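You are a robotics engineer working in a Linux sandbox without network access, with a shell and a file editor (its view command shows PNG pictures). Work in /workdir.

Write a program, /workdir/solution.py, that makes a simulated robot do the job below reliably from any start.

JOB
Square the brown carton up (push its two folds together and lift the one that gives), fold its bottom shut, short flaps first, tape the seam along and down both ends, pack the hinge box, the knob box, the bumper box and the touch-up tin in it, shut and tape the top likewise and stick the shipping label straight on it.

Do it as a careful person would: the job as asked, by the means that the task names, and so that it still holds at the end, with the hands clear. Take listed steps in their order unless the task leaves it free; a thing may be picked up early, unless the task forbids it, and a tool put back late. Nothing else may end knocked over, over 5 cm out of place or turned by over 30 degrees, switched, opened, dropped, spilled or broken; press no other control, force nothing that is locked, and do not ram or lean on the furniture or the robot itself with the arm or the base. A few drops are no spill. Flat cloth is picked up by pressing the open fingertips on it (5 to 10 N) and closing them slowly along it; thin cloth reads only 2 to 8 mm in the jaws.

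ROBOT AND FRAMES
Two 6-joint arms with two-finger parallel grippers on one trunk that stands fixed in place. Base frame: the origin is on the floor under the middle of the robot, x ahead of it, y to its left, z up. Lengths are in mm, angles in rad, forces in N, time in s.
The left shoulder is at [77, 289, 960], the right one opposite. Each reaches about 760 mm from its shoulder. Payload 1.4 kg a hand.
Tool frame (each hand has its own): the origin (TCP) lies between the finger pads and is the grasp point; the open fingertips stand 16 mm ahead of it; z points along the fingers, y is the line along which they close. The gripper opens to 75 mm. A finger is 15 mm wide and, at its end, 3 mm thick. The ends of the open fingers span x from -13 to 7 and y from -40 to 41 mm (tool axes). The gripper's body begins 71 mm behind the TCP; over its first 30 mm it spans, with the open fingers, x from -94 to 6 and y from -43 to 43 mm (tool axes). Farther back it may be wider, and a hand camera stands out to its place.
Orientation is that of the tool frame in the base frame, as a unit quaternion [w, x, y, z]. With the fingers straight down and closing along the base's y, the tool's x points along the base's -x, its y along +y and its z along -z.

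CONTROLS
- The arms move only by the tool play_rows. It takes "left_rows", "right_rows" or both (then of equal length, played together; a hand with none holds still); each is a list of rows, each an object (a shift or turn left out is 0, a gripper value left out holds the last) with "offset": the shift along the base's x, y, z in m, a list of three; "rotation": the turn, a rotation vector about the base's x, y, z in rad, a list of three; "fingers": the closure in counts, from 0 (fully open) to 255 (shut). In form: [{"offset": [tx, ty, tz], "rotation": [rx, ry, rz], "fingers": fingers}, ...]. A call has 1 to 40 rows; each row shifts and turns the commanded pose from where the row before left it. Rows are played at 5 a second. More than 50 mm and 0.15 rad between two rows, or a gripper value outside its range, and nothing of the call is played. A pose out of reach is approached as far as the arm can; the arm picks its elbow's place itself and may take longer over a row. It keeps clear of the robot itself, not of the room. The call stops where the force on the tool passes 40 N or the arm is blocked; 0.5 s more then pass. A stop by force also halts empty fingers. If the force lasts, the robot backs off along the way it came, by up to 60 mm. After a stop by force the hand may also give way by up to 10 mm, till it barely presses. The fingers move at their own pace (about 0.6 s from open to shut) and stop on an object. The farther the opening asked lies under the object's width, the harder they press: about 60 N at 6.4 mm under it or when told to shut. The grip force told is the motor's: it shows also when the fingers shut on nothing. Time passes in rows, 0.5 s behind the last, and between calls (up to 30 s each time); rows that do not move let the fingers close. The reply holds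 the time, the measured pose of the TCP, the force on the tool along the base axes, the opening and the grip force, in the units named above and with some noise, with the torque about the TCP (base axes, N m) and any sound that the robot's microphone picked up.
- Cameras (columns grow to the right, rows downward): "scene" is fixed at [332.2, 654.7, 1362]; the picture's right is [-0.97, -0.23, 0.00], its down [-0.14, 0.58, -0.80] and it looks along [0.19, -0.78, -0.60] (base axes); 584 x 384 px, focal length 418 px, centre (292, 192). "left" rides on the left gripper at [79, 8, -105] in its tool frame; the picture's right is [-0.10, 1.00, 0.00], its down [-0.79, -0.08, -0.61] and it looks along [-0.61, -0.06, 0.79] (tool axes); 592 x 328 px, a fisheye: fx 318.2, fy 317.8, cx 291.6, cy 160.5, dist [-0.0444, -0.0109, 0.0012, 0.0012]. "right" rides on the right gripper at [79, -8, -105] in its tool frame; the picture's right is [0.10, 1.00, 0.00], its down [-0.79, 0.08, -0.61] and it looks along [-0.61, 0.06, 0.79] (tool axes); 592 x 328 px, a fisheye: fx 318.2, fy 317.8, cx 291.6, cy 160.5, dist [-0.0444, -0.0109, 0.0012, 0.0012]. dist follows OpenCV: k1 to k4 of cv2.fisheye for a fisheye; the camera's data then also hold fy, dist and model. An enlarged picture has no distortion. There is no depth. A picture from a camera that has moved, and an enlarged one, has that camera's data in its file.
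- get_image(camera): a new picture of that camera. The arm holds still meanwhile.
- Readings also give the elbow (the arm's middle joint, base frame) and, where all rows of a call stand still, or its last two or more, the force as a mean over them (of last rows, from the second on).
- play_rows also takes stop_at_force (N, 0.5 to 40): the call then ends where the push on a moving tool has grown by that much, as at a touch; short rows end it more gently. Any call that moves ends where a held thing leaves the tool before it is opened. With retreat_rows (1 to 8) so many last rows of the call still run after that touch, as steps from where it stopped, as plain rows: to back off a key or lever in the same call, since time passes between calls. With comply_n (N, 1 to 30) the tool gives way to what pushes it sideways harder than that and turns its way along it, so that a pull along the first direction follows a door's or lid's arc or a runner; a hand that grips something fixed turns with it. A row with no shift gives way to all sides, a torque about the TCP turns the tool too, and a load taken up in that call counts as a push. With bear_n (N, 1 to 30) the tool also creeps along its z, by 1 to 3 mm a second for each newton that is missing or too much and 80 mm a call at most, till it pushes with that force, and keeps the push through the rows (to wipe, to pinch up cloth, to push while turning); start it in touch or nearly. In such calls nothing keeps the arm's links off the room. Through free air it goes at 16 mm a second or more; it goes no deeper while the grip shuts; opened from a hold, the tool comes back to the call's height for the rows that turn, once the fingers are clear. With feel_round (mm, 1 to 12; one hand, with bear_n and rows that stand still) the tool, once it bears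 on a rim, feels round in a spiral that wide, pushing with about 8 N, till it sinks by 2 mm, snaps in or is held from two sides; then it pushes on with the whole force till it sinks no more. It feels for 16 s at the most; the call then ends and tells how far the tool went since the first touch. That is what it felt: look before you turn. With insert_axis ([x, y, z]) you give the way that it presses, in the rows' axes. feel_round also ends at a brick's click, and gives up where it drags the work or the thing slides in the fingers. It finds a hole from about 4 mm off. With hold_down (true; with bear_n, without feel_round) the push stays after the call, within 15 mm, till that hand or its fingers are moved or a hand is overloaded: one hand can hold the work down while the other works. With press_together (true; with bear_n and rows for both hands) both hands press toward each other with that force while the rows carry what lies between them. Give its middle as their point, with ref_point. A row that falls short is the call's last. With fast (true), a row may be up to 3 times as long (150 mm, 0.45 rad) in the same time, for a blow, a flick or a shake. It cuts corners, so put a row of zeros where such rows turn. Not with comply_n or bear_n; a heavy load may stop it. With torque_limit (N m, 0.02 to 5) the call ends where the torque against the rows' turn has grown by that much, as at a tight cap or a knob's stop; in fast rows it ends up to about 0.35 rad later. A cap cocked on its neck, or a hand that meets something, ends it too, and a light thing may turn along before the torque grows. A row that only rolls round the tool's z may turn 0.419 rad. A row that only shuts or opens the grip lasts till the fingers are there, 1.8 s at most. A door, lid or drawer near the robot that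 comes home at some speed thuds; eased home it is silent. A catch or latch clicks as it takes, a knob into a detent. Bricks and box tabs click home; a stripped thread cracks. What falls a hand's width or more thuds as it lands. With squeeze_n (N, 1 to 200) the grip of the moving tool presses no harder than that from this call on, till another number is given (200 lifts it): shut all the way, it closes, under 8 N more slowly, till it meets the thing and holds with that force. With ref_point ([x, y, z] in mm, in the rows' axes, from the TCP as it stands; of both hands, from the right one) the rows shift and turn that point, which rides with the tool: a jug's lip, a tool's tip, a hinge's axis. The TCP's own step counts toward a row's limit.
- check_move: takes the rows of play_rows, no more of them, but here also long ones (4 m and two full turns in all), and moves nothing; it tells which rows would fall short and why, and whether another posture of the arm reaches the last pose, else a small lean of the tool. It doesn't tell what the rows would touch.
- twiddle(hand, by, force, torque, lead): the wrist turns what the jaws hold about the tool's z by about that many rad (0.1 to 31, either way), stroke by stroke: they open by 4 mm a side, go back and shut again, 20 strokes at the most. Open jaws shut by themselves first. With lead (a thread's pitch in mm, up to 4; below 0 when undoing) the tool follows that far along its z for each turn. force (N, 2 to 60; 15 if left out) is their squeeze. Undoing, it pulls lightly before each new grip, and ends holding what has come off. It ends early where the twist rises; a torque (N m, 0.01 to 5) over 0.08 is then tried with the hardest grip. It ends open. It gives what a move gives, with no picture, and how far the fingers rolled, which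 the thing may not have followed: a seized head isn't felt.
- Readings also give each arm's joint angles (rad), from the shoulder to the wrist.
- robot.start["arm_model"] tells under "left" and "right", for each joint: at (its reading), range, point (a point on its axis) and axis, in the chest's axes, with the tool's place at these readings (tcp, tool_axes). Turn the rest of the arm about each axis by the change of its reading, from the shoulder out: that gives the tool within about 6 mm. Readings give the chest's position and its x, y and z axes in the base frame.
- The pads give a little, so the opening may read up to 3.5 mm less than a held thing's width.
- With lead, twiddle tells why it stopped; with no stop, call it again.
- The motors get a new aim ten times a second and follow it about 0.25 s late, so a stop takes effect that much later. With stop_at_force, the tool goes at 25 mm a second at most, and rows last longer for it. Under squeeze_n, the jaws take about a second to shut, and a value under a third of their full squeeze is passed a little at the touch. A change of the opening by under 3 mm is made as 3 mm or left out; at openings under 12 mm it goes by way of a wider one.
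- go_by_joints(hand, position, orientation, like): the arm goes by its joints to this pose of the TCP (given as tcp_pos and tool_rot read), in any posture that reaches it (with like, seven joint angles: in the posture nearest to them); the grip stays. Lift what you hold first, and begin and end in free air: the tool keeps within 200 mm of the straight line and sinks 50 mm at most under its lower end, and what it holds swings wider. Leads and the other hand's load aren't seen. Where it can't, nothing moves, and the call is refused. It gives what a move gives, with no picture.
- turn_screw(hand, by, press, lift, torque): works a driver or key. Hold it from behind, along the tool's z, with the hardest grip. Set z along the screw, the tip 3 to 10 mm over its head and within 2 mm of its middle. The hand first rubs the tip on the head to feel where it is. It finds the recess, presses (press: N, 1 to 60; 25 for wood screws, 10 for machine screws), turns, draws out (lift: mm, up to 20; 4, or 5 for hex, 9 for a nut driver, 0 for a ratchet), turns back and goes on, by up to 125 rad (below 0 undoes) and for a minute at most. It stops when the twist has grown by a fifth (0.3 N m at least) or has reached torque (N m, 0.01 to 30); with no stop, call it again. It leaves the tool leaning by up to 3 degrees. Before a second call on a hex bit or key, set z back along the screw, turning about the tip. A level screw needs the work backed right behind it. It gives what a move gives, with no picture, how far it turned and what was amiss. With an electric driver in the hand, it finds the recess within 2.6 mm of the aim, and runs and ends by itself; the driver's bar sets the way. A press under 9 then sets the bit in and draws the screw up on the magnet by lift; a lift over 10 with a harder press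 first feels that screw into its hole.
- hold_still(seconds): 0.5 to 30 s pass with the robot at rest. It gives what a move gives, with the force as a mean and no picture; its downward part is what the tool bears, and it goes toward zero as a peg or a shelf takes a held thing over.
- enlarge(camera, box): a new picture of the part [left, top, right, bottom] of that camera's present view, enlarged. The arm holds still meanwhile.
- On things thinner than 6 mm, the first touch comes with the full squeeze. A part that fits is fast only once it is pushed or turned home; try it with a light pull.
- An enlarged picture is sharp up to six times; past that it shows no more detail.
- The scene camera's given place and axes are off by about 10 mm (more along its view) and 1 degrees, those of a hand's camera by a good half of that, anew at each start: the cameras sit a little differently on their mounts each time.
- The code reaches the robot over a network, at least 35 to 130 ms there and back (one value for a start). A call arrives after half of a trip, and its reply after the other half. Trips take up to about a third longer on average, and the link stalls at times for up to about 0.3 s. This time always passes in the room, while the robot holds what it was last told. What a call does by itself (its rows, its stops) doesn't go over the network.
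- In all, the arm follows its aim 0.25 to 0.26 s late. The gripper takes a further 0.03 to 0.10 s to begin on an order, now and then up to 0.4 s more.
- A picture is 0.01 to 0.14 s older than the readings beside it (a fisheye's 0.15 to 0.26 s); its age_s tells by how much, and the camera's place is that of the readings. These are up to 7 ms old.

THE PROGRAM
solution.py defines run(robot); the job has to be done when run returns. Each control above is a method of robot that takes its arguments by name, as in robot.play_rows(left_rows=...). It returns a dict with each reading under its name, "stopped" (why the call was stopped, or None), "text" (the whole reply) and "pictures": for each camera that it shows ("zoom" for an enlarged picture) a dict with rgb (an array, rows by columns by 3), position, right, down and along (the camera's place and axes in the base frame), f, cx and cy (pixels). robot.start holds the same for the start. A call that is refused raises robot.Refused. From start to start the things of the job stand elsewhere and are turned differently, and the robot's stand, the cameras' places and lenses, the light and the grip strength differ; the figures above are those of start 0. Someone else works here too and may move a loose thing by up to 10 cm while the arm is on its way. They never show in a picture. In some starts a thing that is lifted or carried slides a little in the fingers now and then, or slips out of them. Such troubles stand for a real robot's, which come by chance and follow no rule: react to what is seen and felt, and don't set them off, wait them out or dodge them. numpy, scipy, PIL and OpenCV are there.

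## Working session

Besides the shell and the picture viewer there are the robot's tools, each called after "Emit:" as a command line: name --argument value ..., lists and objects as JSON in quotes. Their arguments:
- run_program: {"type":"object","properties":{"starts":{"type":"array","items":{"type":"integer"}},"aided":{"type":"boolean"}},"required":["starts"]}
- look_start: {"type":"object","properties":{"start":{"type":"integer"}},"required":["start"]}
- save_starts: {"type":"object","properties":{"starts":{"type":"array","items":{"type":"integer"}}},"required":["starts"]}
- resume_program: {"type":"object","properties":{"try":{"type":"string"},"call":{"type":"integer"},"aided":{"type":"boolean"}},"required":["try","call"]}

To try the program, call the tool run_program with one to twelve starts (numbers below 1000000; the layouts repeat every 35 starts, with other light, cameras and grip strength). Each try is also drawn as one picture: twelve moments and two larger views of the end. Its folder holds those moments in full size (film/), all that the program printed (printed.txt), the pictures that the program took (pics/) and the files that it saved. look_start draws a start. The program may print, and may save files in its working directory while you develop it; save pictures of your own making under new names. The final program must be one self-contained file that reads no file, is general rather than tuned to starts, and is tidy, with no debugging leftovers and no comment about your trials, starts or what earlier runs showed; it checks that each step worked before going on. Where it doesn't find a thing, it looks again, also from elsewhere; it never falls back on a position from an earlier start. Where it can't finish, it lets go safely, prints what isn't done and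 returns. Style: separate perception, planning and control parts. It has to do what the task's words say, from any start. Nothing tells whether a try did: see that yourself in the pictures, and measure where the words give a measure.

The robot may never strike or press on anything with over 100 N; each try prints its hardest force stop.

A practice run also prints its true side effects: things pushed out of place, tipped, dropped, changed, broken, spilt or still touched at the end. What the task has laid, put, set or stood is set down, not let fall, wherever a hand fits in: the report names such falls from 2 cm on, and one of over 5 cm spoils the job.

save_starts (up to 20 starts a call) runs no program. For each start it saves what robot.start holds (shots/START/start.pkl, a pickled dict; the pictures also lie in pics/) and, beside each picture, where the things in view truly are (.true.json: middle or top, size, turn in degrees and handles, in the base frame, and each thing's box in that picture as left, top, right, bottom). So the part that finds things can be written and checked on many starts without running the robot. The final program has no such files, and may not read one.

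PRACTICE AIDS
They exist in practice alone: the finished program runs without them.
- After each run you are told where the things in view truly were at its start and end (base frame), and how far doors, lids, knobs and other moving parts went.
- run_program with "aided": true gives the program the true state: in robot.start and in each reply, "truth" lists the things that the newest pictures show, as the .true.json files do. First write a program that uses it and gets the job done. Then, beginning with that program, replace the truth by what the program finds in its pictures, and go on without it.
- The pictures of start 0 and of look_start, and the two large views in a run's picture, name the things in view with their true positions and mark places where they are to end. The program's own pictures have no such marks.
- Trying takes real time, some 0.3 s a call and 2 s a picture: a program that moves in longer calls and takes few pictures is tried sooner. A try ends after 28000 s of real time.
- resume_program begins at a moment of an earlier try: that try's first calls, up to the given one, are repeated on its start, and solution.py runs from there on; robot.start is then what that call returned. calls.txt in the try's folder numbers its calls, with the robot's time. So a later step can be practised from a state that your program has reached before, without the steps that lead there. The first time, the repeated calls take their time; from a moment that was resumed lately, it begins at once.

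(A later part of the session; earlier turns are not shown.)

```bash
cd /workdir; cat src/70_gun.py src/75_goods.py src/78_label.py src/80_main.py; cat exp/dev.py exp/all.py mk
```

```text
GUN_WEIGHT = 4.0


def take_gun(job, grip):
    """Grip the lying gun's handle with the left hand."""
    hands, arm = job.hands, job.hands.left
    arm.prepare((0, 0, 0), 65)
    gun = approach(job, "left", "tape gun", grip.shifted(110 * EZ))
    hands.move(100, left=gun @ grip)
    hands.settle("left")
    hands.grip(left=0)
    arm.hold(grip.inverse(), gun_spheres(), GUN_WEIGHT)
    return job.things.pop("tape gun")


def lay_gun(job, gun, grip):
    """Set the held gun down from just above its place and leave it."""
    hands = job.hands
    hands.settle("left", within=3)
    hands.move(50, rest=1, left=[gun @ grip, Aim(gun @ grip, -GUN_WEIGHT * EZ)])
    hands.left.release()
    hands.left.aim = Aim(gun @ grip)
    hands.grip(left=60)
    hands.move(left=(gun @ grip).shifted(90 * EZ))
    job.things["tape gun"] = gun


def swing_gun(job, grip, goal):
    """Move the lying gun to a place near by, just above the table."""
    gun = take_gun(job, grip)
    job.hands.move(110, left=[(gun.blend(goal, share) @ grip).shifted(18 * EZ) for share in np.linspace(0, 1, 5)])
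    lay_gun(job, goal, grip)
    return gun


def park_gun(job):
    job.gun_home = swing_gun(job, FORWARD_GRIP, gun_park(job))


def return_gun(job):
    swing_gun(job, FORWARD_GRIP, job.gun_home)


class Seam:
    """Aims for the gun's roller and for the hand that holds the flaps, along the carton's upper seam."""

    def __init__(self, job, grip):
        self.hands, self.grip = job.hands, grip
        self.top = job.carton.pose @ Pose(LID * EZ)
        job.hands.left.contact = grip.inverse()(ROLLER)
        job.hands.right.prepare((6, 0, TIP), 75)

    def roller(self, along, up, slope, push=0, press=0):
        """The roller's middle at a place, with the handle rising ahead of it at a slope (degrees)."""
        gun = self.top @ Pose((along, 0, up), ry(-slope) @ rz(180) @ rx(90)) @ Pose(-ROLLER)
        return Aim(gun @ self.grip, self.top.R @ (push, 0, -press))

    def holder(self, place, heading, lean, push, press):
        return Aim(self.top @ self.hands.right.touching(place, rz(heading) @ ry(-lean) @ DOWN),
                   self.top.R @ (push, 0, -press))

    def astride(self, up=0, push=0, press=0, heading=69, aside=0):
        """One fingertip on each long flap, ahead of the roller."""
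        return self.holder((45, aside, up), heading, 62, push, press)

    def beside(self, up=0, push=0, press=0, aside=-63):
        """Both fingertips on one long flap, out of the roller's way."""
        return self.holder((-20, aside, up), 72, 52, push, press)

    def roll(self, *aims, speed=50, **holder):
        """Take the roller through aims, and tell where it has got to."""
        self.hands.move(speed, rest=1, left=list(aims), **holder)
        log("  R", self.top.inverse()(self.hands.left.point), self.top.R.T @ self.hands.left.push, round(self.hands.left.command.gap(self.hands.left.reading)[0]))
        return self.top.inverse()(self.hands.left.point)


def hold_flaps_shut(job, seam):
    hands = job.hands
    job.travel("right", seam.astride(78, heading=45).pose)
    hands.settle("right", within=2.5)
    hands.move(50, rest=2, right=[seam.astride(48, heading=45), seam.astride(15, press=9, heading=56),
                                  seam.astride(press=13.5)])
    log("  HOLD", seam.top.inverse()(hands.right.point))
    job.carton = job.carton.folded({NEAR: 90, FAR: 90})


def draw_tape(job, seam):
    """Roll the tape up one end, along the seam and down the other end, and cut it."""
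    wall, top, roller = END + ROLLER_RADIUS, ROLLER_RADIUS, seam.roller
    job.travel("left", roller(-wall - 35, -43, 92).pose)
    seam.roll(roller(-wall - 7, -43, 90))
    job.hands.settle("left")
    seam.roll(roller(-wall, -43, 90, push=7), speed=30, right=seam.astride(push=-3.5, press=11.5))
    up = -33 - seam.roll(roller(-wall, -25, 90, push=7))[2]
    seam.roll(roller(-wall, up, 90, push=7))
    seam.roll(roller(-wall, up, 90, push=1), right=seam.astride(press=13.5))
    along = -112 - 116 - seam.roll(roller(-wall, top, 90, push=1), roller(-116, top + 2, 90), roller(-116, top, 90, press=2))[0]
    seam.roll(roller(along, top, 90, press=2), roller(along, top, 90, press=8), roller(-55, top, 88, press=8))
    seam.roll(roller(-55, top, 88, press=10), speed=80,
              right=[seam.astride(), seam.astride(15), seam.astride(15, aside=-80), seam.beside(15, aside=-80),
                     seam.beside(15), seam.beside(), seam.beside(press=14)])
    along = 90 + 113 - seam.roll(roller(30, top, 62, press=8), roller(90, top, 42, press=7.5))[0]
    seam.roll(roller(along, top, 42, press=7.5))
    up = -20 - seam.roll(roller(along, top, 42, press=2), roller(along + 20, top, 42, press=2),
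                         roller(along + 26, -5, 42), roller(along + 26, -8, 42, push=-2))[2]
    seam.roll(roller(wall + 3, up, 42, push=-2))
    seam.roll(roller(wall + 3, up, 42, push=-7.5), right=seam.beside(push=6, press=14))
    seam.roll(roller(wall + 3, up - 34, 42, push=-7.5))
    seam.roll(roller(wall + 3, up - 34, 42, push=-2), right=seam.beside(push=1, press=14))
    seam.roll(roller(wall + 3, up - 62, 42, push=-2))
    seam.roll(roller(wall + 3, up - 62, 52, push=-2), roller(wall + 9, up - 62, 62, push=-5), right=seam.beside(push=3, press=14))
    seam.roll(roller(wall + 9, up - 62, 62), roller(wall + 45, up - 51, 62), right=seam.beside(press=14))


def tape_seam(job):
    job.rest("right")
    gun = take_gun(job, BACKWARD_GRIP)
    job.hands.move(100, left=(gun @ BACKWARD_GRIP).shifted(110 * EZ))
    seam = Seam(job, BACKWARD_GRIP)
    hold_flaps_shut(job, seam)
    draw_tape(job, seam)
    job.hands.move(80, right=[seam.beside(), seam.beside(35, aside=-80)])
    job.rest("right")
    job.hands.left.contact = vec(0, 0, 0)
    job.travel("left", (gun @ BACKWARD_GRIP).shifted(90 * EZ))
    job.hands.move(100, left=(gun @ BACKWARD_GRIP).shifted(20 * EZ))
    lay_gun(job, gun, BACKWARD_GRIP)


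GOOD_WEIGHT = 1.0


def take_good(job, name, grip, hold):
    """Grip a good and lift it a little."""
    hands, arm = job.hands, job.hands.right
    size, back = GOODS[name], Pose(-52 * EZ)
    arm.prepare((0, 0, TIP), min(75, size[1] + 20))
    pose = approach(job, "right", name, grip @ back)
    hands.move(70, right=pose @ grip @ Pose(-28 * EZ))
    hands.settle("right", within=2)
    hands.move(50, right=pose @ grip)
    hands.settle("right")
    hands.grip(35, right=0)
    if abs(arm.width - size[1] + 1.5) > 4:
        hands.grip(right=arm.opening)
        hands.move(80, right=pose @ grip @ back)
        raise Failure(f"the {name} was missed")
    del job.things[name]
    arm.hold(hold.inverse(), box_spheres(size), GOOD_WEIGHT)
    hands.move(80, right=(pose @ grip).shifted(30 * EZ))


def leave_good(job, name, tool, spare):
    """Set the held good down from just above its place and open the fingers by some mm."""
    hands, arm = job.hands, job.hands.right
    hands.move(80, right=tool.shifted(12 * EZ))
    hands.settle("right")
    hands.move(35, right=[tool, Aim(tool, -(GOOD_WEIGHT + 0.5) * EZ)])
    arm.release()
    arm.aim = Aim(tool)
    arm.opening = GOODS[name][1] + spare
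    hands.grip(right=arm.opening)


def relocate_good(job, name, grip, hold, spot):
    take_good(job, name, grip, hold)
    job.travel("right", (spot @ hold).shifted(30 * EZ))
    leave_good(job, name, spot @ hold, 16)
    job.hands.move(90, right=spot @ hold @ Pose(-52 * EZ))
    job.things[name] = spot
    job.things[name] = refine([job.look("right")], LOOKS[name], spot)[0] or search(job, "right", name)


def drag_good(job, name, opening, touch, goal):
    """Draw a good over the table with the fingertips pressed on its top."""
    hands = job.hands
    hands.right.prepare((5, 0, TIP), opening)
    pose = approach(job, "right", name, (touch @ Pose(-25 * EZ)).shifted(18 * EZ))
    hands.move(60, right=(pose @ touch).shifted(10 * EZ))
    hands.settle("right", within=2.5)
    hands.move(45, rest=1, right=[pose @ touch] + [Aim(pose.blend(goal, share) @ touch, -4 * EZ) for share in (0, 0, 0.5, 1)])
    hands.move(60, right=[(goal @ touch).shifted(15 * EZ), (goal @ touch @ Pose(-25 * EZ)).shifted(22 * EZ)])
    job.things[name] = goal
    search(job, "right", name)


def gather_goods(job, names=GOODS):
    """Bring the goods out of the carton's way and within easy reach."""
    for _ in range(14):
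        move = next_move(job, names)
        if move is None:
            return
        name, method, plan = move
        log("  MOVE", name, method.__name__, job.things[name].p, round(job.things[name].yaw), plan[2].p, round(plan[2].yaw))
        (relocate_good if method is GoodsPlanner.relocation else drag_good)(job, name, *plan)
        log("  GOT", job.things[name].p, round(job.things[name].yaw))
    raise Failure("the goods do not stay where they are put")


def inside(job, across, height, along=0):
    """The right tool's pose in or above the open carton; it leans so that the wrist passes the flaps."""
    carton = job.carton.pose
    point = np.r_[carton((along, across, 0))[:2], height]
    high = turn(cross(unit((point - SHOULDER) * (1, 1, 0)), EZ) * np.interp(height, (850, 980), (0, 0.27)))
    low = np.interp(height, (768, 782), (1, 0)) * np.degrees((40 - across) / (HAND + TIP))
    return at_tip(point, high @ carton.R @ rx(-low) @ rz(180) @ DOWN)


def pack_good(job, name, across, support, nudge=0):
    """Set a good down in the carton, and push it on toward a long wall."""
    hands, size = job.hands, GOODS[name]
    gather_goods(job, [name])
    planner = GoodsPlanner(job, name)
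    grips = next(planner.grips(planner.pose, planner.now), None)
    if grips is None:
        raise Failure(f"there is no room to grip the {name}")
    take_good(job, name, *grips)
    seat, rim = support + size[2] - BITE, ON_BOTTOM + WALL / 2 + FLAP
    entry = np.clip(across, -15, 15)
    job.travel("right", inside(job, entry, rim + 22 + size[2] - BITE))
    hands.move(110, right=[inside(job, entry, height) for height in (910, 860)])
    hands.settle("right", within=2)
    hands.move(80, right=inside(job, across, max(seat + 20, 815)))
    leave_good(job, name, inside(job, across, seat), 7)
    above = seat + BITE + 12
    hands.move(70, right=inside(job, across, above))
    if nudge:
        side, low = np.sign(nudge), max(seat, 763)
        behind = across - side * (size[1] / 2 + 15)
        hands.move(70, right=[Aim(inside(job, behind, above), fingers=0)] * 2 + [inside(job, behind, low)])
        hands.settle("right", within=2.5)
        hands.move(40, rest=1, right=inside(job, nudge - side * (size[1] / 2 + 4.5), low))
        hands.move(70, right=inside(job, 12 * side, low + 15))
    hands.move(140, right=[inside(job, 0, height) for height in (850, 910, rim + 30)])
    job.packed[name] = Pose((0, nudge or across, support + size[2] / 2 - ON_BOTTOM))


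PINCH = Pose((-47, 0, 0), ry(22) @ rx(90) @ ry(-90) @ DOWN) @ Pose((0, 0, -8))
LABEL_PLACE = Pose((0, -44, LID + CARD))


def take_label(job):
    """Pinch the label's free end and draw it off its feeder; gives the tool's pose in the flat label's frame."""
    hands, arm = job.hands, job.hands.right
    arm.prepare((0, 0, 8), 30)
    label, goal = job.things["label"], job.carton.pose @ LABEL_PLACE

    def paths(numbers):
        pinch = Pose(PINCH(arm.contact), turn(numbers[0] * EZ) @ PINCH.R) @ Pose(-arm.contact)
        return {"right": [label @ pinch, label @ pinch.shifted((-28, 0, 0)), label @ pinch.shifted((-75, 0, 40)),
                          goal @ pinch.shifted((10, 0, 30)), goal @ pinch.shifted((-60, 0, 30))]}

    pinch = label.inverse() @ job.tuned(paths, [job.carton] * 5, 1)["right"][0]
    label = approach(job, "right", "label", pinch.shifted((-50, 0, 45)))
    hands.move(80, right=label @ pinch.shifted((-28, 0, 0)))
    hands.settle("right")
    hands.move(50, right=label @ pinch)
    hands.settle("right")
    hands.grip(right=0)
    hands.move(30, rest=2, right=label @ pinch.shifted((-28, 0, 5)))
    hands.move(40, right=label @ pinch.shifted((-80, 0, 45)))
    hands.move(80, right=label @ pinch.shifted((-80, 0, 150)))
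    arm.hold(pinch.inverse(), np.array([(-10, 0, -35, 55)]), 0)
    return pinch


def stick_label(job):
    """Lay the label along the shut top, hanging end first, and press it on."""
    hands = job.hands
    job.rest("left")
    pinch, goal = take_label(job), job.carton.pose @ LABEL_PLACE
    hands.left.prepare((3, 0, TIP), 0)

    def held(along, up):
        return goal @ pinch.shifted((along, 0, up - CARD))

    def finger(along, up=0, press=0):
        return Aim(goal @ hands.left.touching((along, 0, up - CARD), rz(-70) @ ry(-30) @ DOWN), -press * EZ)

    job.travel("right", held(26, 130))
    hands.settle("right")
    hands.move(40, rest=2, right=[held(26, 62), held(11, 40), held(2, 16), held(0, 9)])
    hands.right.release()
    job.travel("left", finger(30, 30).pose)
    hands.move(40, rest=2, left=[finger(30), finger(30, press=8)])
    hands.grip(right=10)
    hands.move(40, right=held(-33, 16))
    hands.move(right=held(-73, 60))
    job.rest("right")
    for last, along in ((30, -5), (-5, -42)):
        hands.move(50, rest=2, left=[finger(last), finger(last, 14), finger(along, 14), finger(along), finger(along, press=8)])
    hands.move(60, left=[finger(-42), finger(-42, 40)])


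def roll_over(job, grip, tilt, height):
    before = job.carton
    tumble(job, vec(*grip), tilt, height)
    job.carton = job.carton.righted()
    if not find_carton(job, before):
        raise Failure("the carton has not rolled over")


def turn_to(job, place, yaw):
    place = job.places[place]
    place = place.p[:2] if isinstance(place, Pose) else place
    shift_carton(job, place, yaw)
    find_carton(job)
    log("  AT", job.carton.pose.p[:2] - place, round(job.carton.pose.yaw - yaw, 1))


def short_flaps(job):
    if not fold_short_flaps(job):
        raise Failure("short flaps")
    find_carton(job)


def long_flaps(job):
    if not crease_long_flaps(job):
        raise Failure("long flaps")
    find_carton(job)


def tape(job):
    tape_seam(job)
    job.carton = job.carton.folded(dict.fromkeys(range(4), 90))
    find_carton(job)


def pack(job, *details):
    job.rest("left")
    pack_good(job, *details)


SHUTTING = [(short_flaps,), (turn_to, "tape", 45), (long_flaps,), (turn_to, "tape", 25), (tape,)]
STEPS = [(survey,), (gather_goods,), (park_gun,), (slide_flat_carton,), (square_up,),
         (roll_over, (0, 0, 25), 24, ON_FLAPS), *SHUTTING, (turn_to, "tape", 50), (turn_to, "turn", 90),
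         (roll_over, (0, 0, 0), 35, ON_WALL), (roll_over, (-22, 0, 25), 30, ON_BOTTOM), (turn_to, "pack", 114),
         (pack, "knob box", -27, FLOOR, -59), (pack, "bumper box", 22, FLOOR - 2, 66), (pack, "hinge box", 3, FLOOR),
         (pack, "touch-up tin", 4, FLOOR + 45), (find_carton,), *SHUTTING, (return_gun,), (stick_label,),
         (Job.rest, "left"), (Job.rest, "right")]


# ---- development harness
import pickle, time, json, os, traceback
np.set_printoptions(linewidth=250,suppress=True,precision=1)
DRY=False
class Proxy:
    def __init__(s,robot,n0=0): s._r=robot; s.n=n0; s.start=robot.start; s.Refused=robot.Refused; s.last=robot.start; s.T={}; s._t(robot.start)
    def _t(s,r):
        s.now={t['name'].replace('brown carton ',''):t for t in r.get('truth',[])}; s.T.update(s.now)
    def __getattr__(s,k):
        f=getattr(s._r,k)
        def g(**kw):
            r=f(**kw); s.n+=1; s._t(r)
            if 'time_s' in r: s.last=r
            if r['stopped']: log('  STOP',s.n,r['stopped'])
            for l in r['text'].split('\n'):
                if l and k=='play_rows' and not l.startswith(('time_s','left_','right_','chest','left joints','right joints','stops so','stopped')): log('  TEXT',s.n,l)
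            if k!='play_rows' and r.get('pictures'): s.pic=r['pictures']
            return r
        return g
_lf=[]; _S={}
def log(*a):
    if not _lf: _lf.append(open('log.txt','w'))
    print(' '.join(map(str,a)).replace('np.float64','').replace('array',''),file=_lf[0],flush=True)
def abbr(n): return ''.join(w[0] for w in n.split()).upper()
def tline(T):
    c=T.get('brown carton')
    return ' '.join(f"{abbr(n)}={t['now']:.0f}" for n,t in sorted(T.items(),key=lambda x:x[0].split()[::-1]) if 'now' in t)+(f" C={c['centre']} yaw {c['yaw']} tilt {c['tilt']}" if c else '')
def probe(tag=''): log(f"  T#{_S['robot'].n}",tag,tline(_S['robot'].now))
TL=probe
class _P(pickle.Pickler):
    def persistent_id(s,o): return 'robot' if type(o) is Proxy else None
class _U(pickle.Unpickler):
    def persistent_load(s,i): return _S['robot']
    def find_class(s,m,n): return globals()[n] if n in globals() and not m.startswith(('numpy','scipy')) else super().find_class(m,n)
def save(tag=None):
    r=_S['robot']
    if not DRY:
        with open(f'st/{r.n}.pkl','wb') as f: _P(f).dump((_S['job'],r.T))
    if tag: log(f"== {tag} at call {r.n} t{r.last['time_s']} cpu {time.process_time():.0f} real {time.time()-_S['t0']:.0f}")
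_play=Hands.play
def play(self,aims,options):
    ok=_play(self,aims,options); r=self.robot
    for h in aims:
        a=self[h]; log(f"#{r.n} t{r.last['time_s']} {h[0]} aim",a.aim.pose(a.contact),'err',a.pose(a.contact)-a.aim.pose(a.contact),np.degrees(turn_vector(a.pose.R@a.aim.pose.R.T)),'P',a.push,'w',a.width)
    save(); return ok
Hands.play=play
_look=Job.look
def look(self,*a,**k):
    if DRY: return None
    v=_look(self,*a,**k); r=self.robot; p=dict(r.pic[v.camera]); p['rgb']=cv2.imencode('.png',p['rgb'])[1]
    pickle.dump((p,v.camera,v.pose.p,v.pose.R,v.posture,cv2.imencode('.png',v.hidden)[1],r.now),open(f'st/v{r.n:04d}.pkl','wb')); v.n=r.n; save(); return v
Job.look=look
def snap(cam='scene',tag=''):
    robot=_S['robot']; r=robot.get_image(camera=cam)
    cv2.imwrite(f'st/{robot.n:04d}_{cam}_{tag}.jpg',r['pictures'][cam]['rgb'][...,::-1]); return robot.now
def setup(robot):
    import sys,types
    if __name__ not in sys.modules or not hasattr(sys.modules[__name__],'Arm'):
        m=sys.modules.setdefault(__name__,types.ModuleType(__name__)); m.__dict__.update({k:v for k,v in globals().items() if isinstance(v,type)})
    os.makedirs('st',exist_ok=True); _S['t0']=time.time()
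    robot=_S['robot']=Proxy(robot,RESUME[1] if RESUME else 0); job=Job(robot); job.step=0
    if RESUME:
        n=RESUME[1]
        while not os.path.exists(f'/workdir/runs/{RESUME[0]}/st/{n}.pkl'): n-=1; assert n>0
        old,T=_U(open(f'/workdir/runs/{RESUME[0]}/st/{n}.pkl','rb')).load(); robot.T={**T,**robot.T}
        for o,w in [(old,job),(old.hands,job.hands)]+[(old.hands[h],job.hands[h]) for h in SIDE]:
            for k,v in w.__dict__.items(): o.__dict__.setdefault(k,v)
        job=old
    _S['job']=job
    return robot,job
def steps(job,until=99):
    while job.step<min(until,len(STEPS)):
        step,*a=STEPS[job.step]; step(job,*a); job.step+=1; probe(); save(f'{job.step} {step.__name__} {a or ""}')
def run(robot):
    robot,job=setup(robot)
    try: main(robot,job,job.hands)
    except Exception: log('ERROR',traceback.format_exc()[-900:]); DRY and print(traceback.format_exc()[-700:])
def main(robot,job,H):
    steps(job)
#!/bin/bash
# mk expfile [try call]: build a development solution.py
cd /workdir
{ cat src/[0-8]*.py; if [ -n "$2" ]; then echo "RESUME=('$2',$3)"; else echo "RESUME=None"; fi; cat exp/dev.py exp/$1.py; } > solution.py
python3 -m py_compile solution.py && { [ -n "$NODRY" ] || ./dry.py 2>&1 | tail -22; }
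```

```bash
cd /workdir; cat src/30_see.py src/35_find.py
```

```text
# ----------------------------------------------------------------------------
# Perception: pictures, colours and outlines
# ----------------------------------------------------------------------------

# A tint is log(red / green) and log(green / blue), taken against the table's grey, and so is the light.
# A colour is a sector of tints and a range of light: hue and its spread (degrees), then the ranges of depth and light.
COLOURS = {"card": (55, 14, 0.19, 0.62, 0, 9), "tape": (58, 14, 0.58, 9, 0, 9), "red": (10, 20, 0.45, 9, 0, 9),
           "blue": (-125, 25, 0.17, 9, 0, 9), "green": (132, 22, 0.14, 9, 0, 9), "yellow": (78, 10, 0.18, 9, 0, 9),
           "gaudy": (0, 181, 0.35, 9, 0, 9), "plain": (0, 181, 0, 0.13, 0.62, 9),
           "table": (0, 181, 0, 0.13, 0.62, 1.25), "white": (0, 181, 0, 0.13, 1.3, 9), "dark": (0, 181, 0, 0.4, 0, 0.62)}


class View:
    """One picture of a hand's camera, with its lens and its place."""

    def __init__(self, picture, camera):
        self.camera, self.rgb = camera, picture["rgb"]
        self.pose = Pose(picture["position"], Rotation.from_matrix(
            np.column_stack([picture["right"], picture["down"], picture["along"]])).as_matrix())
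        self.focal = vec(picture["f"], picture.get("fy", picture["f"]))
        self.centre = vec(picture["cx"], picture["cy"])
        self.angles = np.linspace(0, 1.3, 400)
        self.radii = self.angles * np.polyval([*picture["dist"][::-1], 1], self.angles ** 2)
        self.colour = cv2.GaussianBlur(self.rgb.astype(np.float32), (0, 0), 0.7) + 4
        tint, green = -np.diff(np.log(self.colour), axis=2), self.colour[..., 1]
        pixels = self.project([(x, y, TABLE) for x in range(340, 700, 12) for y in range(-520, 480, 12)])
        sample = np.column_stack([sampled(image, pixels) for image in (tint[..., 0], tint[..., 1], green)])
        grey = sample[(np.linalg.norm(sample[:, :2] - (0.02, 0.08), axis=1) < 0.19) & (np.abs(sample[:, 2] - 150) < 75)]
        grey = np.median(grey, axis=0) if len(grey) > 20 else vec(0.02, 0.1, 125)
        self.depth, self.hue = cv2.cartToPolar(tint[..., 0] - grey[0], tint[..., 1] - grey[1], angleInDegrees=True)
        self.light = green / grey[2]
        self.hidden = np.zeros(self.depth.shape, np.uint8)
        self.posture = self.width = self.blockers = None

    def project(self, points):
        local = self.pose.inverse()(np.atleast_2d(points))
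        off = np.hypot(local[:, 0], local[:, 1]) + 1e-9
        radius = np.interp(np.arctan2(off, local[:, 2]), self.angles, self.radii)
        return self.centre + self.focal * local[:, :2] * (radius / off)[:, None]

    def rays(self, pixels):
        """Unit directions of pixels, in the camera's axes."""
        plane = (np.atleast_2d(pixels) - self.centre) / self.focal
        radius = np.hypot(*plane.T) + 1e-9
        angle = np.interp(radius, self.radii, self.angles)
        return np.column_stack([plane * (np.sin(angle) / radius)[:, None], np.cos(angle)])

    def hide(self, spheres):
        """Mark what lies behind spheres as not seen."""
        local = self.pose.inverse()(spheres[:, :3])
        for pixel, point, radius in zip(self.project(spheres[:, :3]), local, spheres[:, 3]):
            if point[2] > radius:
                size = self.focal[0] * radius / np.linalg.norm(point)
                cv2.circle(self.hidden, tuple(map(int, pixel)), int(size * 1.1), 1, -1)

    def ride(self, build, margin):
        """Put a hand's picture in its place, and mark the hand and some pixels round it as not seen."""
        tool, width = build.tool(*self.posture), self.width
        self.pose = tool @ build.mount
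        self.hidden[:] = 0
        self.hide(self.blockers)
        body = list(itertools.product((-94, -20), np.linspace(-60, 60, 7), (-57, -100)))
        fingers = [[(x, side * (width / 2 + y), z) for z, xs, ys in ((16, (6.5, -9), (0, 3.5)), (-30, (6.5, -55), (0, 10)),
                                                                     (-66, (6.5, -94), (0, 29))) for x in xs for y in ys]
                   for side in (-1, 1)]
        for points in fingers + [body]:
            hull = cv2.convexHull(self.project(tool(points)).astype(np.int32))
            cv2.fillConvexPoly(self.hidden, hull, 1)
            cv2.polylines(self.hidden, [hull], True, 1, 2 * margin)

    def mask(self, *colours):
        """Where the picture shows one of the colours."""
        found = [(np.abs(wrap(self.hue - hue)) < spread) & (self.depth >= pale) & (self.depth < deep)
                 & (self.light > dark) & (self.light < light)
                 for hue, spread, pale, deep, dark, light in map(COLOURS.get, colours)]
        return np.any(found, axis=0) & (self.hidden == 0)

    def blots(self, colours):
        """The blots of some colours; but for those of card, they are filled out over any print."""
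        if "card" in colours:
            return cv2.morphologyEx(self.mask(*colours).astype(np.uint8), cv2.MORPH_OPEN, np.ones((3, 3)))
        filled = np.zeros_like(self.hidden)
        for colour in colours:
            mask = cv2.morphologyEx(self.mask(colour).astype(np.uint8), cv2.MORPH_CLOSE, np.ones((3, 3)))
            for contour in cv2.findContours(mask, cv2.RETR_EXTERNAL, cv2.CHAIN_APPROX_NONE)[0]:
                if len(contour) > 20:
                    cv2.fillConvexPoly(filled, cv2.convexHull(contour), 1)
        return filled

    def patch(self, colours, solids, reach):
        """The blots that lie mostly within some mm of the solids."""
        mask = self.blots(colours)
        count, labels = cv2.connectedComponents(mask)
        rows, columns = (index[::7] for index in np.nonzero(mask))
        near = ray_gaps(self.pose.p, self.rays(np.column_stack([columns, rows])) @ self.pose.R.T, solids) < reach
        return (np.bincount(labels[rows, columns], near - 0.5, count) > 0)[labels]

    def outline(self, look, solids, reach, spacing):
        """Rays, in the camera's axes, along the border of a thing where it stands clear against its backdrop."""
        soft = cv2.GaussianBlur(self.patch(look.colours, solids, reach).astype(np.float32), (0, 0), 1.5)
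        contours, _ = cv2.findContours((soft > 0.5).astype(np.uint8), cv2.RETR_LIST, cv2.CHAIN_APPROX_NONE)
        points = np.vstack([c[::spacing, 0] for c in contours if len(c) > 25] + [np.zeros((0, 2))])
        outward = np.column_stack([sampled(soft, points - step) - sampled(soft, points + step) for step in np.eye(2)])
        outward /= np.linalg.norm(outward, axis=1, keepdims=True) + 1e-9
        own, backdrop = self.mask(*look.colours), self.mask(*look.backdrop)
        clear = np.min([sampled(mask, points + k * outward) for mask, k in ((own, -1.5), (backdrop, 3.5), (backdrop, 5))], 0)
        depths = np.array([sampled(self.depth, points + k * outward) for k in range(-2, 5)])
        share = np.clip((depths[:6] - depths[6]) / np.maximum(depths[0] - depths[6], 0.01), 0, 1)
        shift = np.where(depths[0] - depths[6] > 0.14, share.sum(0) - 2.5, 0.5)
        return self.rays((points + shift[:, None] * outward)[clear > 0.5])


def sampled(image, pixels):
    """An image's values at pixels (column, row); not a number beyond its border."""
    return ndimage.map_coordinates(image, np.asarray(pixels).T[::-1], float, order=1, cval=np.nan)


def ray_gaps(origins, directions, solids):
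    """By how much (mm) each ray passes outside the nearest solid; below 0 it goes through one."""
    gaps = np.full(len(directions), np.inf)
    moments = cross(directions, origins)
    for solid in solids:
        edges, count = solid[1:], len(solid) - 1
        lever = np.abs(cross(solid[0], edges) @ directions.T - edges @ moments.T)
        bulk = np.abs(cross(edges[:, None], edges).reshape(-1, 3) @ directions.T).reshape(count, count, -1).sum(1)
        scale = np.sqrt(np.maximum((edges ** 2).sum(1)[:, None] - (edges @ directions.T) ** 2, 1e-9))
        gaps = np.minimum(gaps, ((lever - bulk) / scale).max(0))
    return gaps


def fit(residuals, guess, spread, scales=(12, 8, 5, 3, 2, 1.5, 1.5), start=None):
    """Robust least squares near a guess, ever stricter; gives the estimate and its uncertainty."""
    guess, spread = np.array(guess, float), np.array(spread, float)
    x = np.zeros(len(guess)) if start is None else (start - guess) / spread
    for scale in scales:
        errors = residuals(guess + x * spread)
        slopes = np.array([residuals(guess + (x + step) * spread) - errors for step in np.eye(len(x)) / 100]) * 100
        weighted = slopes / (1 + (errors / scale) ** 2) ** 2 / (scale + 1) ** 2
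        information = weighted @ slopes.T + np.eye(len(x))
        x = x - np.linalg.solve(information, weighted @ errors + x)
    return guess + x * spread, spread * np.sqrt(np.diag(np.linalg.inv(information)))


# ----------------------------------------------------------------------------
# Perception: finding the things
# ----------------------------------------------------------------------------

CELL = 4.0
GRID = np.dstack(np.meshgrid(np.arange(130, 940, CELL), np.arange(-720, 760, CELL), indexing="ij"))


def from_above(view, image, height):
    """An image's values at the places of the grid, at a height; not a number where they are not seen."""
    pixels = view.project(np.column_stack([GRID.reshape(-1, 2), np.full(GRID.size // 2, height)]))
    return sampled(np.where(view.hidden, np.nan, image), pixels).reshape(GRID.shape[:2])


def steepness(view, height):
    """For each place at a height: 1 if it is seen from straight above, less if aslant."""
    return 1 / (1 + ((GRID - view.pose.p[:2]) ** 2).sum(2) / (view.pose.p[2] - height) ** 2)


def table_map(views, look, height):
    """For each place at a height: from 1 where all views show a thing's colours to -1 where they show its backdrop."""
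    votes = []
    for view in views:
        image = np.where(view.blots(look.colours), 1.0, -2.0 * view.mask(*look.backdrop))
        votes.append(np.nan_to_num(from_above(view, image, height)) * steepness(view, height) ** 2)
    return (np.sum(votes, 0) / (np.abs(votes).sum(0) + 0.1)).astype(np.float32)


def best_place(votes, look, yaws, allowed=True):
    """The x, y and yaw at which a thing covers most votes and has fewest round it, and a score of up to 1."""
    half = int(max(np.linalg.norm(np.abs(solid).sum(0)[:2]) for solid in look.solids) / CELL) + 6
    offsets = np.mgrid[-half:half + 1, -half:half + 1, :1].reshape(3, -1).T * CELL
    found = []
    for yaw in yaws:
        gaps = ray_gaps(offsets, np.tile(unit((1e-3, 2e-3, -1)), (len(offsets), 1)), look.at(Pose(R=rz(yaw))))
        inside, around = gaps < 0, np.abs(gaps - 16) < 8
        weights = (2 * inside / inside.sum() - around / around.sum()).reshape(2 * half + 1, -1) / 3
        score = np.where(allowed, cv2.filter2D(votes, -1, weights, borderType=cv2.BORDER_REPLICATE), -1)
        found.append((score.max(), *GRID.reshape(-1, 2)[score.argmax()], yaw))
    score, *place = max(found)
    return vec(*place), score


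def match(views, look, solids, guess, spread, reach=15):
    """Fit the numbers that give a thing's solids to its outlines; with their uncertainty and the share that fits."""
    rays = [view.outline(look, solids(guess), reach, 4) @ view.pose.R.T for view in views]
    origins, rays = np.repeat([view.pose.p for view in views], list(map(len, rays)), axis=0), np.vstack(rays)
    numbers, doubt = fit(lambda x: ray_gaps(origins, rays, solids(x)), guess, spread, np.geomspace(2 * reach, 1.5, 9))
    return numbers, doubt, (np.abs(ray_gaps(origins, rays, solids(numbers))) < 3).sum() / (len(rays) + 10)


def refine(views, look, pose):
    """A standing thing's exact pose near a rough one, or None if it is not there; and how well it fits."""
    place, doubt, share = match(views, look, lambda x: look.at(standing(*x, pose.p[2])), vec(*pose.p[:2], pose.yaw), (15,) * 3)
    return standing(*place, pose.p[2]) if share > 0.5 and doubt[:2].max() < 3 else None, share


def locate(views, look, allowed=True):
    """The pose of a thing that stands on the table, or None. Of several likely places, the best fit is taken."""
    votes, found = table_map(views, look, look.height + look.solids[0][0, 2]), {0: None}
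    for _ in range(3):
        place, score = best_place(votes, look, range(-look.period // 2, look.period // 2, 10), allowed)
        if score < 0.4:
            break
        pose, share = refine(views, look, standing(*place, look.height))
        log("   LOC", place, round(score, 2), round(share, 2))
        if pose:
            found[score + share] = pose
        allowed = allowed & (np.linalg.norm(GRID - place[:2], axis=2) > 50)
    return found[max(found)]


def clear_of(boxes):
    """The places of the grid that lie clear of some boxes."""
    cells = np.column_stack([GRID.reshape(-1, 2), np.tile((TABLE + 5, 0), (GRID.size // 2, 1))])
    return (box_gaps(cells, boxes) > 24).reshape(GRID.shape[:2])


def light_steps(views):
    """How the light on grey things changes along x and along y, in the table's plane."""
    total, seen = 0, 0.05
    for view in views:
        steps = np.gradient(from_above(view, np.where(view.depth < 0.2, np.log(view.light), np.nan), TABLE))
        weights = np.isfinite(steps) * steepness(view, TABLE)
        total, seen = total + np.nan_to_num(np.clip(steps, -0.1, 0.1)) * weights, seen + weights
    return (10 * total / seen).astype(np.float32)


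def find_table(steps):
    """The x of the table's near edge and the y of its left edge, beyond which the lighter floor shows."""
    xs, ys = GRID[:, 0, 0], GRID[0, :, 1]
    near = xs[np.argmax(ndimage.uniform_filter1d(np.maximum(-steps[0], 0).mean(1), 3) * (xs < 450))]
    return near, ys[np.argmax(ndimage.uniform_filter1d(np.median(steps[1][xs > near], 0), 3) * (ys > 300))]


def find_leaflet(steps, edge):
    """The middle of the light line on which the leaflet stands on the table."""
    foot = Look([], [], [block(Pose(), (12, LEAFLET[1], 1))])
    place, _ = best_place(steps[0] - np.median(steps[0], 1, keepdims=True), foot, range(-30, 31, 2), GRID[..., 0] > edge + 250)
    return standing(*place, TABLE)


def find_clutter(views, edge, known):
    """Boxes round what else stands, or could not be seen, on the right of the table."""
    strange = table_map(views, Look(["card", "gaudy"], ["plain", "dark"]), TABLE + 30) > -0.1
    strange &= clear_of(known) & (GRID[..., 0] > edge + 20) & (GRID[..., 1] < -250)
    strange = cv2.morphologyEx(strange.astype(np.uint8), cv2.MORPH_OPEN, np.ones((4, 4)))
    boxes = []
    for column, row, columns, rows, _ in cv2.connectedComponentsWithStats(strange)[2][1:]:
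        size = CELL * vec(rows, columns)
        boxes.append((Pose((*GRID[row, column] + (size - CELL) / 2, TABLE)), (*size, 2 * CLUTTER_HEIGHT)))
    return boxes


def fit_carton(views, carton):
    """The carton's place and angles near what is expected, and the share of its outline that fits."""
    shift, _, _ = match(views, LOOKS["carton"], lambda x: [block(*carton.nudged(*x).hull)], (0, 0, 0), (60, 60, 15), 60)
    flat = carton.corner < 10
    spread = np.r_[15, 15, 5, 0.1 if flat or carton.lower.any() else 5, [0.1 if flat else 10] * 4]

    def shaped(x):
        return Carton(carton.nudged(*x[:3]).pose, carton.corner + x[3], carton.lower, carton.upper + x[4:])

    fits = [match(views, LOOKS["carton"], lambda x: shaped(x).solids, np.r_[start, np.zeros(5)], spread)
            for start in (0 * shift, shift)]
    numbers, doubt, share = max(fits, key=lambda found: found[2])
    log("   FC", shift, numbers, doubt, [round(f[2], 2) for f in fits])
    return shaped(numbers), share * (doubt[:2].max() < 3)


def guess_flat_carton(views):
    """Rough x, y and yaw of the flat carton's lower long wall, or None."""
    look = Look(["card"], ["plain"], [block(Pose(), (LENGTH + WIDTH, WALL + 2 * FLAP, CARD))])
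    (*middle, yaw), score = best_place(table_map(views, look, TABLE + 10), look, range(-180, 0, 5))
    if score < 0.3:
        return None
    darkness = []
    for turned in (yaw, yaw + 180):
        sheet = Pose((*middle, TABLE + 12), rz(turned))
        lines = [sheet([(along, y, 0) for along in range(-62, -8)]) for y in (-115, -95, -75, 75, 95, 115)]
        dips = []
        for view, line in itertools.product(views, lines):
            pixels = view.project(line)
            if (sampled(view.depth, pixels) > 0.2).all():
                light = sampled(view.colour[..., 1], pixels)
                dips.append((np.minimum(light[:-12], light[12:]) / light[6:-6]).max())
        darkness.append(np.mean(dips + [1]))
    yaw += 180 * int(np.argmax(darkness))
    return vec(*(middle - WIDTH / 2 * vec(cosd(yaw), sind(yaw))), yaw)


def finger_corners(views):
    """Pixels of the two open fingers' corners, from pictures of one hand with changing ground."""
    light = np.percentile([view.colour.max(2) for view in views], 80, axis=0)
    probe = copy.copy(views[0])
    probe.pose = camera_mount(probe.camera)
    corners = []
    for column, row in probe.project(FINGER_CORNERS).astype(int):
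        window = light[row - 50:row + 60, column - 45:column + 45]
        dark = window < (np.percentile(window, 3) + np.median(window[:40])) / 2
        labels = cv2.connectedComponents(dark.astype(np.uint8))[1]
        rows, columns = np.nonzero(labels == np.bincount(labels[dark]).argmax())
        corners.append((columns[rows < rows.min() + 4].mean() + column - 45, np.sort(rows)[:5].mean() + row - 50.5))
    return np.array(corners)


def calibrate(views, place):
    """The arms' errors and the flat carton's place with which all hand pictures agree best, and the misfit."""
    solids = lying_carton(*place).solids
    rays = [view.outline(LOOKS["carton"], solids, 30, 7) for view in views]
    tips = {}
    for hand in SIDE:
        own = [view for view in views if view.camera == hand]
        tips[hand] = own[0].rays(finger_corners(own))

    def residuals(x):
        builds = {hand: Build(hand, errors) for hand, errors in zip(SIDE, x[3:].reshape(2, -1))}
        cameras = [builds[view.camera].tool(*view.posture) @ builds[view.camera].mount for view in views]
        gaps = ray_gaps(np.repeat([camera.p for camera in cameras], list(map(len, rays)), axis=0),
                        np.vstack([ray @ camera.R.T for ray, camera in zip(rays, cameras)]), lying_carton(*x[:3]).solids)
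        misses = [cross(tips[hand], builds[hand].mount.inverse()(FINGER_CORNERS)) for hand in SIDE]
        return np.r_[gaps, np.tile(np.ravel(misses) / 2, 80)]

    x, _ = fit(residuals, np.r_[place, Build.USUAL, Build.USUAL], np.r_[30, 30, 8, Build.SPREAD, Build.SPREAD],
               (40, 30, 20, 12, 8, 5, 3, 2, 2, 2))
    misfit = np.percentile(np.abs(residuals(x)[:sum(map(len, rays))]), 70)
    return x[:3], dict(zip(SIDE, x[3:].reshape(2, -1))), misfit
```

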